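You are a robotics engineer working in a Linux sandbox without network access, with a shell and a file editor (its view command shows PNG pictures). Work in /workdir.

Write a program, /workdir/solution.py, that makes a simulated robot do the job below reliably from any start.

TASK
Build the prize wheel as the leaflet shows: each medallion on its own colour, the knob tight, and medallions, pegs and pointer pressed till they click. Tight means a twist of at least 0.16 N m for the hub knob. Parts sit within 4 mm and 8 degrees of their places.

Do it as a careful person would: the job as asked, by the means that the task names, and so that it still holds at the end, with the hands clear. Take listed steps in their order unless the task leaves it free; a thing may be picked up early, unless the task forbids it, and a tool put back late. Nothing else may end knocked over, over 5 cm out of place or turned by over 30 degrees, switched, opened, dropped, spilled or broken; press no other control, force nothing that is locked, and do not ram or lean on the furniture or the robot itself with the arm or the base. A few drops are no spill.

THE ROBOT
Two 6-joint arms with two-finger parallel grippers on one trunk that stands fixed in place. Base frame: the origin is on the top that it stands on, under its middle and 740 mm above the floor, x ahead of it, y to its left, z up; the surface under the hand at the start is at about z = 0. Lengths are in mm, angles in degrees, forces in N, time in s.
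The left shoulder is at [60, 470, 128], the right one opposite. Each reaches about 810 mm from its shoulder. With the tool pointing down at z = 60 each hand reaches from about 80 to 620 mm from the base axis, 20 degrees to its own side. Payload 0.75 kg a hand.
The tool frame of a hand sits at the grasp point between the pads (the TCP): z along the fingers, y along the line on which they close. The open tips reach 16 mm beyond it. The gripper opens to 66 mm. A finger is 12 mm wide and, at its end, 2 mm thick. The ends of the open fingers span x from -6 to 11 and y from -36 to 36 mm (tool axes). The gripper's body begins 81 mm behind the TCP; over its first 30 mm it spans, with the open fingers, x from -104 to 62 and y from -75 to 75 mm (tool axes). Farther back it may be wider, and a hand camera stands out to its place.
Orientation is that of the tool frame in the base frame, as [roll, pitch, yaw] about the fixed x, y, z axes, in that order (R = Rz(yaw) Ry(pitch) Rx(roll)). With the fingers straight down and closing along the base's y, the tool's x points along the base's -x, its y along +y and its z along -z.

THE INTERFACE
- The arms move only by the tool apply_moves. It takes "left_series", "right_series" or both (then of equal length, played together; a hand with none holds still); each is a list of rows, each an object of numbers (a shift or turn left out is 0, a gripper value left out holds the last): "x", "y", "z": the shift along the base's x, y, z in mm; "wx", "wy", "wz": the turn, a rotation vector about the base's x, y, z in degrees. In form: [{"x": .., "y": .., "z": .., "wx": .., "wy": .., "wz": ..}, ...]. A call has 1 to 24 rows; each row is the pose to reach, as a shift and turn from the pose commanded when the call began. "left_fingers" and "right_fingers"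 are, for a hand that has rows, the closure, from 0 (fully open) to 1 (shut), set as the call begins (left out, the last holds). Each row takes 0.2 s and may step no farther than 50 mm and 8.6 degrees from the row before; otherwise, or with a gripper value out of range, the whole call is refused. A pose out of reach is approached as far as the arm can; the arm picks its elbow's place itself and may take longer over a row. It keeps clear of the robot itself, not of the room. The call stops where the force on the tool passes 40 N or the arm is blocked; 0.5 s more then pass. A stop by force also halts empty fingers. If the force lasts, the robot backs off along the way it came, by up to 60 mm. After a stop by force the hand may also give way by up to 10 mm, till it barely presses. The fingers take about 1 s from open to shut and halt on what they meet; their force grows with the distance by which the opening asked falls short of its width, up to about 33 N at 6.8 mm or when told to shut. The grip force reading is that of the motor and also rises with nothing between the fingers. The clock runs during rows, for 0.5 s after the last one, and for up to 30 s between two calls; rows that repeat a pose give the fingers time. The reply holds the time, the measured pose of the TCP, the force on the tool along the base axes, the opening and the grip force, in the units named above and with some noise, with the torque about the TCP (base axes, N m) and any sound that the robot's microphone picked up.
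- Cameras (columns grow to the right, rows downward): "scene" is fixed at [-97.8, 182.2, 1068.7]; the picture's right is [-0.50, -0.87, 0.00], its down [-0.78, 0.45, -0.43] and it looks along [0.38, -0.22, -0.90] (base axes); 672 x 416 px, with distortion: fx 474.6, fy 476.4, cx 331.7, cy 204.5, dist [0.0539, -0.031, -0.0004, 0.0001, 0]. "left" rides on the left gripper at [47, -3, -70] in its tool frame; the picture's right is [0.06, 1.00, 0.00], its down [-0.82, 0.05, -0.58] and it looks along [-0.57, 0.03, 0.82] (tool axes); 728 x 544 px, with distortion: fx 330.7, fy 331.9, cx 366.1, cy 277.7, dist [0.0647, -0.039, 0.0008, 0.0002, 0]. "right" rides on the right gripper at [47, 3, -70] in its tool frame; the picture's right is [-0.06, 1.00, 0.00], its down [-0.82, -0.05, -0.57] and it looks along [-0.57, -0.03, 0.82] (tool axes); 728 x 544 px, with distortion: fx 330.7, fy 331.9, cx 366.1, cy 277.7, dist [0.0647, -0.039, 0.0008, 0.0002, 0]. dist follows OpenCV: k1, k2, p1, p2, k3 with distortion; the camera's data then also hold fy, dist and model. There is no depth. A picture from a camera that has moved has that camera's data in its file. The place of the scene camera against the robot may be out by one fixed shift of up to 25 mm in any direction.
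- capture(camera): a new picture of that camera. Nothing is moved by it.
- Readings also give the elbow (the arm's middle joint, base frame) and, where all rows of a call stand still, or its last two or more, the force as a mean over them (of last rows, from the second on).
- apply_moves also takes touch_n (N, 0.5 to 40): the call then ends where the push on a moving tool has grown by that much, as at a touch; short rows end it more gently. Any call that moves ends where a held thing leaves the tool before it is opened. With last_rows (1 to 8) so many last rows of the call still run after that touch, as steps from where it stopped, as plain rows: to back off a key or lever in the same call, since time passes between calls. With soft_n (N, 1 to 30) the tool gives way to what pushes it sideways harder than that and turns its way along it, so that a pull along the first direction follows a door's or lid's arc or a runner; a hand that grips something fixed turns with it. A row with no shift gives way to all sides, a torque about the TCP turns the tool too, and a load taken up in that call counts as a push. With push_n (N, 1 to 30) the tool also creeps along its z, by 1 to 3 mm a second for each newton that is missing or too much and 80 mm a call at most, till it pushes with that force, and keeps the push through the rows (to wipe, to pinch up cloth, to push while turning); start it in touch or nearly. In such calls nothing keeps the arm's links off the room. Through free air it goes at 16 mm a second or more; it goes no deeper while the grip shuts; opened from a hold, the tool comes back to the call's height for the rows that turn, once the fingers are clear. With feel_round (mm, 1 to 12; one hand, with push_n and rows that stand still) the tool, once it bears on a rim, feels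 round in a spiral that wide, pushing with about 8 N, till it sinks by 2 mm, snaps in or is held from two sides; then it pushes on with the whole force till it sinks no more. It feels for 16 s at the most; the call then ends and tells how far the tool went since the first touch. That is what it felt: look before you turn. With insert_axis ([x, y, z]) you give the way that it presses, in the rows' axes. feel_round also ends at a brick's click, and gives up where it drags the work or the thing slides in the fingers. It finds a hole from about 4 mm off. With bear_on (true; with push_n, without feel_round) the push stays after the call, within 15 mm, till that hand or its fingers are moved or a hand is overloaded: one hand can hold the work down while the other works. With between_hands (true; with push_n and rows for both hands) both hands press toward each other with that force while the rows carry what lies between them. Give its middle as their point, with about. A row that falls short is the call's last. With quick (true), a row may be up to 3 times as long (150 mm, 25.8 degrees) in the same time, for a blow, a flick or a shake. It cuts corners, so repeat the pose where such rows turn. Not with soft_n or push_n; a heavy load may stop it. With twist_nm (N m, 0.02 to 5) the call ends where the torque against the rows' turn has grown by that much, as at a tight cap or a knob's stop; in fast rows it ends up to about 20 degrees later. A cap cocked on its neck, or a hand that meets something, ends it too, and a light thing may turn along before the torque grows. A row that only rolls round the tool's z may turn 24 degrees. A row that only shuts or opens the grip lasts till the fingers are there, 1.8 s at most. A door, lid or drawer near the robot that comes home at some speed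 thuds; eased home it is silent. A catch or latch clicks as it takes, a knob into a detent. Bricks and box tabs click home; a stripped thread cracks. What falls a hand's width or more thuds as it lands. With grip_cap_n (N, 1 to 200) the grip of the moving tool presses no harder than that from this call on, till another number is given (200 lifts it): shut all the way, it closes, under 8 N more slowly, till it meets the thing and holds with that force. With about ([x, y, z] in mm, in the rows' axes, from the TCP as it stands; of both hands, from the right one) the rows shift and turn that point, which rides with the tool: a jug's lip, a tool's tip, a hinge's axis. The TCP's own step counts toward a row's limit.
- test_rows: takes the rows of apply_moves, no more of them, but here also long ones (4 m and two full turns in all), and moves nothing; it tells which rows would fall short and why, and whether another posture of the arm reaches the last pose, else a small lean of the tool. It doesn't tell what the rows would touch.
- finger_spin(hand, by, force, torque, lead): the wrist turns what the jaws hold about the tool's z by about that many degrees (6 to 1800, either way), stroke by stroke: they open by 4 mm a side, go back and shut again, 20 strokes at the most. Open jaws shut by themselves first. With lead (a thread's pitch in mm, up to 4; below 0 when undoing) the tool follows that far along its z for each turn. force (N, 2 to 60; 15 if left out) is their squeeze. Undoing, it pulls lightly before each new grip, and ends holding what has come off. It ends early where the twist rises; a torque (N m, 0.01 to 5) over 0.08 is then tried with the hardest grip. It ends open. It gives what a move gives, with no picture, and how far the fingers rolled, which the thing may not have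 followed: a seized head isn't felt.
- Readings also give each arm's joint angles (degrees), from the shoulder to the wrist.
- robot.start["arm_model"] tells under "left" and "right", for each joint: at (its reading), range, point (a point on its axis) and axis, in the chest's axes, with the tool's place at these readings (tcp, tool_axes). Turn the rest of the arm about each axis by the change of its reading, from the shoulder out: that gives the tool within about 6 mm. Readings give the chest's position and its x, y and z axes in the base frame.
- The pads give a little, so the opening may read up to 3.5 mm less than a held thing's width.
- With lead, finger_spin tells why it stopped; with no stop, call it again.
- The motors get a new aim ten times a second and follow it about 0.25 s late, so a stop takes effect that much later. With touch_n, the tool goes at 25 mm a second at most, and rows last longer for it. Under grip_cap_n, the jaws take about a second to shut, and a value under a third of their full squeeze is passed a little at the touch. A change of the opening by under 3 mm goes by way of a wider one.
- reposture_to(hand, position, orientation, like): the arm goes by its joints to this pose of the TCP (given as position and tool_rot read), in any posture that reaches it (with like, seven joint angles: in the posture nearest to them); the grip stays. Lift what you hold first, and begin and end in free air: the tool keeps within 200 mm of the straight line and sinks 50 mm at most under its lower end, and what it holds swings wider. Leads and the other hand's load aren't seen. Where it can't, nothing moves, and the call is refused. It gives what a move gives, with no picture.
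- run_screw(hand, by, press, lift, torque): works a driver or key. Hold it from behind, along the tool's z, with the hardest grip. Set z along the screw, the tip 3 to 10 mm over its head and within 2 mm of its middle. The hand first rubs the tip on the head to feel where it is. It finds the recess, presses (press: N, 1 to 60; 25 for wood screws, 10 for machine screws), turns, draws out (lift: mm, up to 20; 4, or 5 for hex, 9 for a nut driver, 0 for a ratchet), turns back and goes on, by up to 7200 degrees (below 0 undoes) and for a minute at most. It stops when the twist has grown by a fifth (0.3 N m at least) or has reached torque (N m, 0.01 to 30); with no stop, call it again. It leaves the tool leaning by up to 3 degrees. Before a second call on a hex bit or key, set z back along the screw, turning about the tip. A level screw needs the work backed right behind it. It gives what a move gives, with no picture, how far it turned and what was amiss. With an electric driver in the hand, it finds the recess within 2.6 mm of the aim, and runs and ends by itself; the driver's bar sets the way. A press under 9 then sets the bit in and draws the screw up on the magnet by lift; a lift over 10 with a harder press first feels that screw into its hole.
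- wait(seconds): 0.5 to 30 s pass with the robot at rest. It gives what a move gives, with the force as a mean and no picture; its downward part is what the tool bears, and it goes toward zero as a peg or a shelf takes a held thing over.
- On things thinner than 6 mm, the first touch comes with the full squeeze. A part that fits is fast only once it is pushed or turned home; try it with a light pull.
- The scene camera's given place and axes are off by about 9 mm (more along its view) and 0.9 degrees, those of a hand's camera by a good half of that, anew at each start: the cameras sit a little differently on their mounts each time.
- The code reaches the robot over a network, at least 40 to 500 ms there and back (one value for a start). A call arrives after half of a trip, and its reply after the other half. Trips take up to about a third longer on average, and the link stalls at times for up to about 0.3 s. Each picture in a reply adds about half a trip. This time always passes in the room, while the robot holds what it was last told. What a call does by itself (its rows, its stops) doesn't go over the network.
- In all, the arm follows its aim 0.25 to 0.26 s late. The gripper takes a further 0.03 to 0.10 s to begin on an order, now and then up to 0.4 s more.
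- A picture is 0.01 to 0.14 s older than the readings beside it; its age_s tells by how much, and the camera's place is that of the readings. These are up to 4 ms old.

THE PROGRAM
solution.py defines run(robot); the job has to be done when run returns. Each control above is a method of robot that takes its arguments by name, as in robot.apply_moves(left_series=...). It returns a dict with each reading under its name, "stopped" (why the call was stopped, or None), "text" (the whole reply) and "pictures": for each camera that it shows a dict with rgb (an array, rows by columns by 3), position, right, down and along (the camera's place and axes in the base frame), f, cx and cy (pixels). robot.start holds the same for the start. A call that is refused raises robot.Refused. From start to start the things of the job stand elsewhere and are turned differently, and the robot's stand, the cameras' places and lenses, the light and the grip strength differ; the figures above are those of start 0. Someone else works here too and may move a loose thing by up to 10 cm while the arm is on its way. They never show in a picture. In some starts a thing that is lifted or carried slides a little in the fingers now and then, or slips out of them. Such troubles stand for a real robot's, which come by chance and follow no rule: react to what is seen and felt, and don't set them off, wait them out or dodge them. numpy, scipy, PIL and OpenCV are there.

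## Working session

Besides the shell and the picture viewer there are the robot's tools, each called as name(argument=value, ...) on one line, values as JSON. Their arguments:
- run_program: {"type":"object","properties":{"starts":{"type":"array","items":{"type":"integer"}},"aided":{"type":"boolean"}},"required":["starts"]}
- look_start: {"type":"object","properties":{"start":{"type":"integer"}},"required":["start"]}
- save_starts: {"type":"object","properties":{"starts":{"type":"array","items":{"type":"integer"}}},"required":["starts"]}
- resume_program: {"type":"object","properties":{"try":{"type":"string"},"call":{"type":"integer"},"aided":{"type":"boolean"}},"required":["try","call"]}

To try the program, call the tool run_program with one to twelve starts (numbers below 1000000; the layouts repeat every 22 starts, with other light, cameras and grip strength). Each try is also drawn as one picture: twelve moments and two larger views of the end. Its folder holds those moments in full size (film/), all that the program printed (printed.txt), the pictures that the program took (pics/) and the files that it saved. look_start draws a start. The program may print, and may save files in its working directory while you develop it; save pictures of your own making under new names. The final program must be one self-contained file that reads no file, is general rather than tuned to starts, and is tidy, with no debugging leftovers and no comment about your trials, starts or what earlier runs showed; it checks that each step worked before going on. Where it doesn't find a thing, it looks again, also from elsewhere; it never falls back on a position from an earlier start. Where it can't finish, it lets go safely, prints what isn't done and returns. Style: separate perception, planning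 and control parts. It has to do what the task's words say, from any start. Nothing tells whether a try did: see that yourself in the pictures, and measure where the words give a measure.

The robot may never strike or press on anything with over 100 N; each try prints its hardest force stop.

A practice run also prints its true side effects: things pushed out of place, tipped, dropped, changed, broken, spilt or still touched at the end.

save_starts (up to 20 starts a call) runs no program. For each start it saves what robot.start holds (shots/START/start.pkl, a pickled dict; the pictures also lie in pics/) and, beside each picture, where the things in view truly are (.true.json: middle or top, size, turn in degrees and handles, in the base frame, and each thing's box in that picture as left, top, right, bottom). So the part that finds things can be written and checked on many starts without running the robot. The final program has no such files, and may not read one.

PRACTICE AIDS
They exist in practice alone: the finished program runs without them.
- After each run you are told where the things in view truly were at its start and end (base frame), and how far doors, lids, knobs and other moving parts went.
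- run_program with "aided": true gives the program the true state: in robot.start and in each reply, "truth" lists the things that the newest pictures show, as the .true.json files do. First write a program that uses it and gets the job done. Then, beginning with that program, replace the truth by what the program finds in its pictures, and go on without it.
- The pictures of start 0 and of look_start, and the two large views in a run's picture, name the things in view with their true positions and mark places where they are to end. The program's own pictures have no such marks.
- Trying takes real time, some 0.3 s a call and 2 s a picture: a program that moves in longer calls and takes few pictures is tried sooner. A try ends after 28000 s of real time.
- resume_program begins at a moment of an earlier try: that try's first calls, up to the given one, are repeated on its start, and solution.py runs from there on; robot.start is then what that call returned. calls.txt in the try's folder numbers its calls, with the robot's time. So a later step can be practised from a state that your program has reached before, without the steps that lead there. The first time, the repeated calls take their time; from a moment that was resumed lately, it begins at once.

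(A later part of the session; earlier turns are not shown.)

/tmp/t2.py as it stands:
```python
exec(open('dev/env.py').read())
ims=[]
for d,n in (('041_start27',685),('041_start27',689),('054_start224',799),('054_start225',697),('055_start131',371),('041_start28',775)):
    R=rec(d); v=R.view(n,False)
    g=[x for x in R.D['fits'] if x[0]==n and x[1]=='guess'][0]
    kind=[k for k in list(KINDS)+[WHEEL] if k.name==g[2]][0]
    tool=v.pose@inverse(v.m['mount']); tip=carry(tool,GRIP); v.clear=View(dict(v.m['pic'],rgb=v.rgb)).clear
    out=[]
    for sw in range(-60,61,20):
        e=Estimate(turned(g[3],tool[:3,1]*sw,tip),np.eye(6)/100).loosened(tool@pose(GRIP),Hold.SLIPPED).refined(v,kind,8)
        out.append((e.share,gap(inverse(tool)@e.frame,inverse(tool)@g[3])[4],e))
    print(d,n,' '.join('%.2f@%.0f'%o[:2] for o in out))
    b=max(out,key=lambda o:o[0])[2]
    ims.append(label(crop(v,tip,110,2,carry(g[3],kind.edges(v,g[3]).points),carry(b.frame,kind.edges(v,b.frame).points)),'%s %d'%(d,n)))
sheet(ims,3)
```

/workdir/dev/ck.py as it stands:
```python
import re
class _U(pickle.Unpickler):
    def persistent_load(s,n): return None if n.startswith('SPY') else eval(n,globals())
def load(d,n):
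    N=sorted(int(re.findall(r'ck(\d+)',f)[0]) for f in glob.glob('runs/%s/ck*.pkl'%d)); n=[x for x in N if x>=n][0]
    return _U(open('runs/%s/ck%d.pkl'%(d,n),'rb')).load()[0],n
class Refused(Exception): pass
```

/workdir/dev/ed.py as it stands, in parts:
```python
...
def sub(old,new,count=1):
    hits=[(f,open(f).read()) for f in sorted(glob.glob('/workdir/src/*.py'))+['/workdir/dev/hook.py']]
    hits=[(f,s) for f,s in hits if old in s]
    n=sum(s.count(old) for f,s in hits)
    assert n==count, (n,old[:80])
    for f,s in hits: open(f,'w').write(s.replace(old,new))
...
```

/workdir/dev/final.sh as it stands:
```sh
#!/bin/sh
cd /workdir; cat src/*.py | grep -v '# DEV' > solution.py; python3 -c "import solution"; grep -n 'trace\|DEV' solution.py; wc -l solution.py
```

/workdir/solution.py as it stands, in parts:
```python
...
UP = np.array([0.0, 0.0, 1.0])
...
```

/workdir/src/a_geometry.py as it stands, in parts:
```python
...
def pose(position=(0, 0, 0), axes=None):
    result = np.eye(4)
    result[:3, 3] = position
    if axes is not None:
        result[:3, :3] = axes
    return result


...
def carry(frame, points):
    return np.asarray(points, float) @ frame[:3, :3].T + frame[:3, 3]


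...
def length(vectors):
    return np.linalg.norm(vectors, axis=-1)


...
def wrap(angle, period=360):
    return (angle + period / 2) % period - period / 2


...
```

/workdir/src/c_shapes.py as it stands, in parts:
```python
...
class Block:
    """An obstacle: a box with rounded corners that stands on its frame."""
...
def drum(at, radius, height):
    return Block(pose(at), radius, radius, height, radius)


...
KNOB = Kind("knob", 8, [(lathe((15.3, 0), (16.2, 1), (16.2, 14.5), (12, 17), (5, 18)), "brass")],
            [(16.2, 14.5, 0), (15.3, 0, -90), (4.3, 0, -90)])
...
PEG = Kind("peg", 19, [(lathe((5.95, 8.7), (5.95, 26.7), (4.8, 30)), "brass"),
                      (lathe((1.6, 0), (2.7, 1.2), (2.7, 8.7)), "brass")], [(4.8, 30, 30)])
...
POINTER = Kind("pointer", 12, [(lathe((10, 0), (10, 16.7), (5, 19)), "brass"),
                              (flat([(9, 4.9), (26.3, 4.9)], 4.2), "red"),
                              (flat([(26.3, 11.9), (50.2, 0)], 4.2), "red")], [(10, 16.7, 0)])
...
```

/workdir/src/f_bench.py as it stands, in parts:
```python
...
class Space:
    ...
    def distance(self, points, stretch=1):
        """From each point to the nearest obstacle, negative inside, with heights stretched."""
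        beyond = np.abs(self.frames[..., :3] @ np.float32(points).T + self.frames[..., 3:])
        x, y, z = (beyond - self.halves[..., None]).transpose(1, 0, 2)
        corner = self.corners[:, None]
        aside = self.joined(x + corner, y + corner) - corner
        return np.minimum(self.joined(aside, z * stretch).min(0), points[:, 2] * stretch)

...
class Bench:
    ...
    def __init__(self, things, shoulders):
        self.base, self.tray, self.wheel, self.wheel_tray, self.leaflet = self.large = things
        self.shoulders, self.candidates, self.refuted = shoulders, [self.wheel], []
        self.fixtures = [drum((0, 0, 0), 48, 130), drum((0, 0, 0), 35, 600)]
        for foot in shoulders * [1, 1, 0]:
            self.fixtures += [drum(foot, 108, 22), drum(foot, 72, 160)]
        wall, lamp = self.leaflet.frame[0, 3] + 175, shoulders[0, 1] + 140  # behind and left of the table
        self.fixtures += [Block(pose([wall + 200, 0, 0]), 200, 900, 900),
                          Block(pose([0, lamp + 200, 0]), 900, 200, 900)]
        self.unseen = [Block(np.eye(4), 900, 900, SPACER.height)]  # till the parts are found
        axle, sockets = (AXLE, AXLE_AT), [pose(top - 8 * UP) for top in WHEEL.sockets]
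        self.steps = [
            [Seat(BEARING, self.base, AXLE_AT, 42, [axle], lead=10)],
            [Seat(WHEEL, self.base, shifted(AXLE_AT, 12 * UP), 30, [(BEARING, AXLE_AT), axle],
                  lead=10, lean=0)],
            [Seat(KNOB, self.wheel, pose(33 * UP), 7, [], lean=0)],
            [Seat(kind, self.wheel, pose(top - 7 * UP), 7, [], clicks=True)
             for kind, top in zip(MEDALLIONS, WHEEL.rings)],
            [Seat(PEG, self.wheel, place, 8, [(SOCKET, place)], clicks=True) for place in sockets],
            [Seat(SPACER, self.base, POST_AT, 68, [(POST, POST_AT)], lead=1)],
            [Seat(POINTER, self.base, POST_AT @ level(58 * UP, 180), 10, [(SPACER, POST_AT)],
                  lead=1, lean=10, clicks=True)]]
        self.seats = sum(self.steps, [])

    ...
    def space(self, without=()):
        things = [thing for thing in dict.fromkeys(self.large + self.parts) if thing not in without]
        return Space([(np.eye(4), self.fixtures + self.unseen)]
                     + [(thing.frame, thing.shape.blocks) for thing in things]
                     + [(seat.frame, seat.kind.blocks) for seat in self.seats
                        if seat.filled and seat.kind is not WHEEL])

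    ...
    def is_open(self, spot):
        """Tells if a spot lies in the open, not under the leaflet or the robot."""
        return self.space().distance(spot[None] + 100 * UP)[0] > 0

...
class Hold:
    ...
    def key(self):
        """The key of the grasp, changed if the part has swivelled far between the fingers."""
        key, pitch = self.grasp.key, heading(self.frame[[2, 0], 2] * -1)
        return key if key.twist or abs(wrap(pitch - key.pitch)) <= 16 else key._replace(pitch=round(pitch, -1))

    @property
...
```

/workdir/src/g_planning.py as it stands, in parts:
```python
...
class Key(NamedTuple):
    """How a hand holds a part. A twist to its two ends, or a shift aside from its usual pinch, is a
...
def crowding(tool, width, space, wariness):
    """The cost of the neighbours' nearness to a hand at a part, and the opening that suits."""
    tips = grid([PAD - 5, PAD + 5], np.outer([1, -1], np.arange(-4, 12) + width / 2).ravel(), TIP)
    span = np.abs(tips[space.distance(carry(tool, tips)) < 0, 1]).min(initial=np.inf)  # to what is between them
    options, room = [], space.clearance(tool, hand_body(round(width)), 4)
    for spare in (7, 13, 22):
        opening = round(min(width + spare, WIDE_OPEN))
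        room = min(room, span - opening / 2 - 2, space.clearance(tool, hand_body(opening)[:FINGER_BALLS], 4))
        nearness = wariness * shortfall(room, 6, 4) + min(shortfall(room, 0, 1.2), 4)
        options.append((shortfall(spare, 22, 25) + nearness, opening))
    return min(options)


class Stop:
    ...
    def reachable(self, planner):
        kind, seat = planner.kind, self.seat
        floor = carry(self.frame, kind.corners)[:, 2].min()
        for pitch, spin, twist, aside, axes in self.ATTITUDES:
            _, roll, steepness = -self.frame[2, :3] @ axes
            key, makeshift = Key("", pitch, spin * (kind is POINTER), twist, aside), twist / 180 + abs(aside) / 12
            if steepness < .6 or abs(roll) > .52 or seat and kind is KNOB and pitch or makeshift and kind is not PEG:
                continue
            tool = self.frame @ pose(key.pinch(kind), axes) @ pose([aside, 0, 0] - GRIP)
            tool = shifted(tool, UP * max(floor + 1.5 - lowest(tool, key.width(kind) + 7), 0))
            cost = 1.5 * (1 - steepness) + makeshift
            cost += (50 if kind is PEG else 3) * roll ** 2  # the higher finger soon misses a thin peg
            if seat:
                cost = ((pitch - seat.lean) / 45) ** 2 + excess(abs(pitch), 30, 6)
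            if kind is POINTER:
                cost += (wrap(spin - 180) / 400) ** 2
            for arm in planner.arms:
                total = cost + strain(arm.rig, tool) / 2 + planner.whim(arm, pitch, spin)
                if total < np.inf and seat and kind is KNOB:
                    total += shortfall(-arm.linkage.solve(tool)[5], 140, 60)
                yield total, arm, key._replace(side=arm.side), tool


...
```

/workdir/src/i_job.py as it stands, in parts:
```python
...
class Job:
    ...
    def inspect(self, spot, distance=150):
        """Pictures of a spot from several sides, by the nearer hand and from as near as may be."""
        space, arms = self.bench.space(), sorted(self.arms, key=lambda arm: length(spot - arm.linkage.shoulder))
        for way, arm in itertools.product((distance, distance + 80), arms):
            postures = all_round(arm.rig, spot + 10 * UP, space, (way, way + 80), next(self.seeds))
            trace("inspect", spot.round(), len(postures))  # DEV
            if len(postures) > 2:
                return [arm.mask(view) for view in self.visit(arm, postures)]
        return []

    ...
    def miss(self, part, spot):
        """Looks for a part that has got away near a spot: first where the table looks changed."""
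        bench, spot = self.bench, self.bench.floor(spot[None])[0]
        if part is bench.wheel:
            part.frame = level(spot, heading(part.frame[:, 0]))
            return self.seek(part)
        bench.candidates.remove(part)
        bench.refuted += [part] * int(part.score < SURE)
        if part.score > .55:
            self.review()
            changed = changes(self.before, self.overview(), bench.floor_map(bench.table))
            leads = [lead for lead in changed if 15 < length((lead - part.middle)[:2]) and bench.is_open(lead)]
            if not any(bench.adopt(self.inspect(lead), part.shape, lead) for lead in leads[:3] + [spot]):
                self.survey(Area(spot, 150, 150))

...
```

View /workdir/out/a.png

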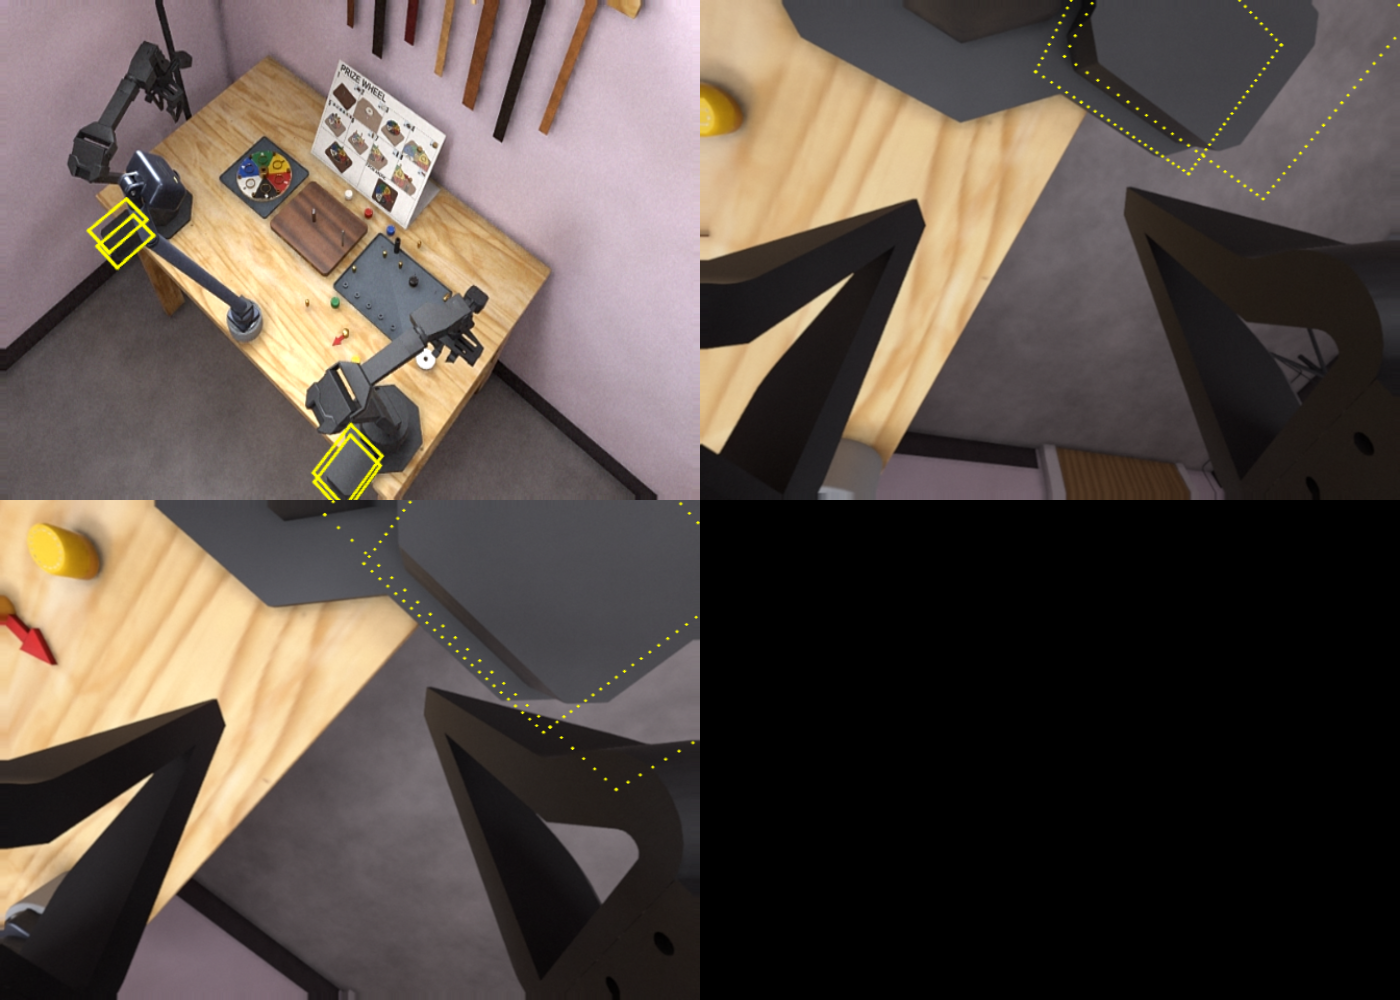

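```bash
cd /workdir; cat dev/ed.py; python3 - <<'E'
exec(open('dev/ed.py').read())
sub("""            self.fixtures += [drum(foot, 108, 22), drum(foot, 72, 160)]
""","""            self.fixtures += [drum(foot, 108, 22), drum(foot, 72, 160),
                              Block(pose(foot - [135, 0, 0]), 75, 60, 90)]
""")
sub("""    span = np.abs(tips[space.distance(carry(tool, tips)) < 0, 1]).min(initial=np.inf)  # to what is between them
""","""    span = np.abs(tips[space.distance(carry(tool, tips)) < 0, 1]).min(initial=np.inf)  # of their free way
""")
sub("""            key, makeshift = Key("", pitch, spin * (kind is POINTER), twist, aside), twist / 180 + abs(aside) / 12
            if steepness < .6 or abs(roll) > .52 or seat and kind is KNOB and pitch or makeshift and kind is not PEG:
                continue
""","""            makeshift = twist / 180 + abs(aside) / 12
            unfit = seat and kind is KNOB and pitch or makeshift and kind is not PEG
            if steepness < .6 or abs(roll) > .52 or unfit:
                continue
            key = Key("", pitch, spin * (kind is POINTER), twist, aside)
""")
E
awk 'length>110{print FILENAME": "FNR": "length}' src/*.py; python3 dev/t2.py 2>&1 | tail -70 | cut -c1-170; python3 -m pyflakes --version
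```

```text
import glob
def sub(old,new,count=1):
    hits=[(f,open(f).read()) for f in sorted(glob.glob('/workdir/src/*.py'))+['/workdir/dev/hook.py']]
    hits=[(f,s) for f,s in hits if old in s]
    n=sum(s.count(old) for f,s in hits)
    assert n==count, (n,old[:80])
    for f,s in hits: open(f,'w').write(s.replace(old,new))
def block(first,until,new):
    """replace from `first` up to (not including) `until`"""
    hits=[(f,open(f).read()) for f in sorted(glob.glob('/workdir/src/*.py'))+['/workdir/dev/hook.py']]
    hits=[(f,s) for f,s in hits if first in s]; assert len(hits)==1 and hits[0][1].count(first)==1,(len(hits),first)
    f,s=hits[0]; a=s.index(first); b=s.index(until,a+len(first)) if until else len(s)
    open(f,'w').write(s[:a]+new+s[b:])
src/e_parts.py: 182: 112
src/f_bench.py: 353: 111
src/i_job.py: 157: 112
src/i_job.py: 181: 111
[('bearing', np.float64(27.2)), ('knob', np.float64(16.2)), ('red medallion', np.float64(13.05)), ('yellow medallion', np.float64(13.05)), ('green medallion', np.float64(
orig [0. 0. 0.]
     {(0, 8): '2.2@-90', (0, 0): '3.7@-120', (90, 4): '7.2@90'}
     0 10.2 take 2.2 ('right', -90, 0, 0, -8) 19 roll 0.00 y 2 [ -3. -93.  10.] stage 0 [118.  58.   6.] 7.9s
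     1 12.1 take 2.7 ('right', -90, 0, 0, -8) 19 roll 0.00 y 2 [ -3. -93.  10.] stage 0 [118.  58.   6.] 8.1s
     2 13.5 take 3.3 ('right', -90, 0, 0, -8) 19 roll 0.00 y 2 [ -3. -93.  10.] stage 0 [118.  58.   6.] 10.0s
     4 16.7 take 4.8 ('right', -90, 0, 0, -8) 19 roll 0.00 y 2 [ -3. -93.  10.] stage 0 [118.  58.   6.] 10.1s
rim [0. 0. 0.]
     {(90, 4): '1.4@-90', (90, 0): '3.8@-90'}
     0 8.1 take 1.4 ('right', -90, 0, 90, -4) 52 roll 0.00 y -0 [  -0. -100.   11.] stage 0 [97.  8.  6.] 9.3s
     1 9.6 take 2.0 ('right', 90, 0, 90, 4) 52 roll 0.00 y 0 [   0. -100.   11.] stage 0 [97. 22.  6.] 8.3s
     2 11.1 take 2.5 ('right', -90, 0, 90, -4) 52 roll 0.00 y -0 [  -0. -100.   11.] stage 0 [118.  58.   6.] 11.7s
     4 13.7 take 3.7 ('right', -90, 0, 90, -4) 52 roll 0.00 y -0 [  -0. -100.   11.] stage 0 [118.  58.   6.] 11.1s
c2 [0. 1. 0.]
     {}
     0 no hand can take the peg to its seat
     1 17.5 take 14.2 ('right', 50, 0, 0, 0) 19 roll -0.00 y -2 [132.  99.  13.] stage 1 [125.  45.   0.] 7.7s
     2 20.9 take 13.4 ('right', 80, 0, 0, 0) 19 roll -0.00 y -4 [130.  99.  11.] stage 0 [ 95. -15.   6.] 8.5s
     4 26.1 take 15.5 ('right', 90, 0, 0, 0) 19 roll -0.50 y 3 [134.  99.  16.] stage 0 [ 95. -15.   6.] 9.2s
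c3 [0. 0. 0.]
     {}
     0 no hand can take the peg to its seat
     1 17.5 take 14.2 ('right', 50, 0, 0, 0) 19 roll -0.00 y -2 [132.  99.  13.] stage 1 [125.  45.   0.] 9.6s
     2 20.9 take 13.4 ('right', 80, 0, 0, 0) 19 roll -0.00 y -4 [130.  99.  11.] stage 0 [ 95. -15.   6.] 10.4s
     4 26.1 take 15.5 ('right', 90, 0, 0, 0) 19 roll -0.50 y 3 [134.  99.  16.] stage 0 [ 95. -15.   6.] 9.8s
c4 [0. 0. 0.]
     {}
     0 no hand can take the peg to its seat
     1 16.9 take 13.5 ('right', 50, 0, 0, 0) 19 roll -0.00 y -2 [131.  99.  13.] stage 1 [125.  45.   0.] 7.8s
     2 20.0 take 16.4 ('right', -40, 0, 0, 0) 19 roll 0.00 y 2 [131.  99.  13.] stage 1 [ 455. -300.    0.] 8.8s
     4 25.1 take 21.1 ('right', -40, 0, 0, 0) 19 roll 0.00 y 2 [131.  99.  13.] stage 1 [125.  45.   0.] 9.0s
L12 [0. 0. 0.]
     {(0, 0): '4.1@-90', (90, 0): '4.7@90', (0, 8): '4.8@-90', (90, 4): '5.0@90'}
     0 9.7 take 4.4 ('right', 80, 0, 0, 0) 19 roll -0.00 y 4 [126.  87.  11.] stage 0 [ 95. -15.   6.] 7.8s
     1 12.0 take 5.6 ('right', 70, 0, 0, 0) 19 roll -0.00 y 4 [126.  87.  12.] stage 0 [ 95. -15.   6.] 7.8s
     2 13.9 take 10.3 ('right', -40, 0, 0, 0) 19 roll -0.26 y -2 [126.  87.  15.] stage 1 [ 455. -300.    0.] 9.1s
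     4 16.5 take 12.4 ('right', -40, 0, 0, 0) 19 roll -0.26 y -2 [126.  87.  15.] stage 1 [125.  45.   0.] 12.9s
L12+2 [0. 0. 0.]
     {(90, 0): '4.7@90', (90, 4): '5.0@90'}
     0 10.9 take 4.7 ('right', -90, 0, 90, 0) 37 roll 0.00 y 4 [132.  87.  11.] stage 0 [97. 22.  6.] 7.7s
     1 12.9 take 5.8 ('right', 90, 0, 90, 0) 37 roll 0.00 y -4 [132.  87.  12.] stage 0 [97. 22.  6.] 8.8s
     2 15.5 take 7.1 ('right', -90, 0, 90, 0) 37 roll 0.00 y 4 [132.  87.  12.] stage 0 [97. 22.  6.] 11.9s
     4 19.5 take 9.3 ('right', 90, 0, 90, 0) 37 roll 0.00 y -4 [132.  87.  11.] stage 0 [ 97. -22.   6.] 10.5s
L12-2 [0. 0. 0.]
     {(0, 0): '2.7@-90', (0, 8): '3.3@-90', (90, 0): '4.7@90', (90, 4): '5.0@90'}
     0 8.2 take 2.9 ('right', 80, 0, 0, 0) 19 roll -0.00 y 4 [124.  87.  11.] stage 0 [ 95. -15.   6.] 7.6s
     1 10.2 take 3.7 ('right', 80, 0, 0, 0) 19 roll -0.00 y 4 [124.  87.  11.] stage 0 [ 95. -15.   6.] 10.5s
     2 11.4 take 3.9 ('right', 80, 0, 0, 0) 19 roll -0.00 y 4 [124.  87.  11.] stage 0 [ 95. -15.   6.] 7.8s
     4 13.1 take 9.1 ('right', -40, 0, 0, 0) 19 roll -0.26 y -2 [124.  87.  15.] stage 1 [125.  45.   0.] 8.6s
L12 touch [0. 1. 0.]
     {(90, 4): '5.0@90', (90, 0): '5.4@90'}
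     0 11.5 take 5.1 ('right', -90, 0, 90, 4) 37 roll 0.00 y 4 [130.  87.  11.] stage 0 [97. 22.  6.] 6.5s
     1 13.6 take 6.1 ('right', 90, 0, 90, -4) 37 roll 0.00 y -4 [130.  87.  12.] stage 0 [97. 22.  6.] 6.9s
     2 16.1 take 7.4 ('right', -90, 0, 90, 4) 37 roll 0.00 y 4 [130.  87.  12.] stage 0 [97. 22.  6.] 8.0s
     4 20.2 take 9.6 ('right', 90, 0, 90, -4) 37 roll 0.00 y -4 [130.  87.  11.] stage 0 [ 97. -22.   6.] 8.9s
corner [-1.  0.  0.]
     {}
     0 no hand can take the peg to its seat
     1 17.7 take 14.3 ('right', 50, 0, 0, 0) 19 roll -0.00 y 2 [129. 102.  13.] stage 1 [125.  45.   0.] 8.0s
     2 20.9 take 13.4 ('right', 80, 0, 0, 0) 19 roll -0.00 y 4 [129. 100.  11.] stage 0 [ 95. -15.   6.] 10.4s
     4 26.4 take 15.8 ('right', 90, 0, 0, 0) 19 roll 0.50 y -3 [129. 104.  16.] stage 0 [ 95. -15.   6.] 11.7s
outside [-3.  0.  0.]
     {(90, 4): '1.6@-90'}
     0 8.1 take 1.6 ('right', -90, 0, 90, 4) 52 roll 0.00 y 0 [  -0. -125.    8.] stage 0 [97. 22.  6.] 7.5s
     1 9.5 take 2.0 ('right', 90, 0, 90, -4) 52 roll 0.00 y 0 [  -0. -125.    8.] stage 0 [97. 22.  6.] 8.3s
     2 11.1 take 2.4 ('right', -90, 0, 90, 4) 52 roll 0.00 y 0 [  -0. -125.    8.] stage 0 [97. 22.  6.] 9.0s
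     4 14.1 take 3.5 ('right', 90, 0, 90, -4) 52 roll 0.00 y 0 [  -0. -125.    8.] stage 0 [ 97. -22.   6.] 10.2s
python3.13: No module named pyflakes
```

```bash
cd /workdir; sed -n 176,186p src/e_parts.py; python3 - <<'E'
exec(open('dev/ed.py').read())
sub("""        return key if key.twist or abs(wrap(pitch - key.pitch)) <= 16 else key._replace(pitch=round(pitch, -1))
""","""        swivelled = not key.twist and abs(wrap(pitch - key.pitch)) > 16
        return key._replace(pitch=round(pitch, -1)) if swivelled else key
""")
sub("""        space, arms = self.bench.space(), sorted(self.arms, key=lambda arm: length(spot - arm.linkage.shoulder))
""","""        space = self.bench.space()
        arms = sorted(self.arms, key=lambda arm: length(spot - arm.linkage.shoulder))
""")
sub("""            leads = [lead for lead in changed if 15 < length((lead - part.middle)[:2]) and bench.is_open(lead)]
""","""            leads = [lead for lead in filter(bench.is_open, changed) if length((lead - part.middle)[:2]) > 15]
""")
E
awk 'length>110{print FILENAME": "FNR": "length}' src/*.py
```

```text
                yield Thing(kind, frame, score * (SURE if toppled else 1))


def distinct(things, taken):
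    """The things, best first, without those that overlap a better one or a place that is taken."""
    def apart(one, other):
        axes = [carry(thing.frame, np.outer([.15, .5, .85], UP * thing.shape.height)) for thing in (one, other)]
        return length((axes[0] - axes[1][:, None])[..., :2]).min() / (one.shape.radius + other.shape.radius)

    kept = []
    for thing in sorted(things, key=lambda thing: -thing.score):
src/e_parts.py: 182: 112
```

```bash
cd /workdir; python3 - <<'E'
exec(open('dev/ed.py').read())
sub("""        axes = [carry(thing.frame, np.outer([.15, .5, .85], UP * thing.shape.height)) for thing in (one, other)]
""","""        axes = [carry(each.frame, np.outer([.15, .5, .85], UP * each.shape.height)) for each in (one, other)]
""")
E
dev/final.sh; cp solution.py /tmp/final_v2.py; rm -rf /tmp/src_v2; cp -r src /tmp/src_v2; md5sum solution.py
```

```text
667:    doubt = np.sqrt(np.trace(covariance[:3, :3]) + 3 * np.trace(covariance[3:, 3:]))
2680 solution.py
ff781b705a23254fc7780b2ef646f2f7  solution.py
```

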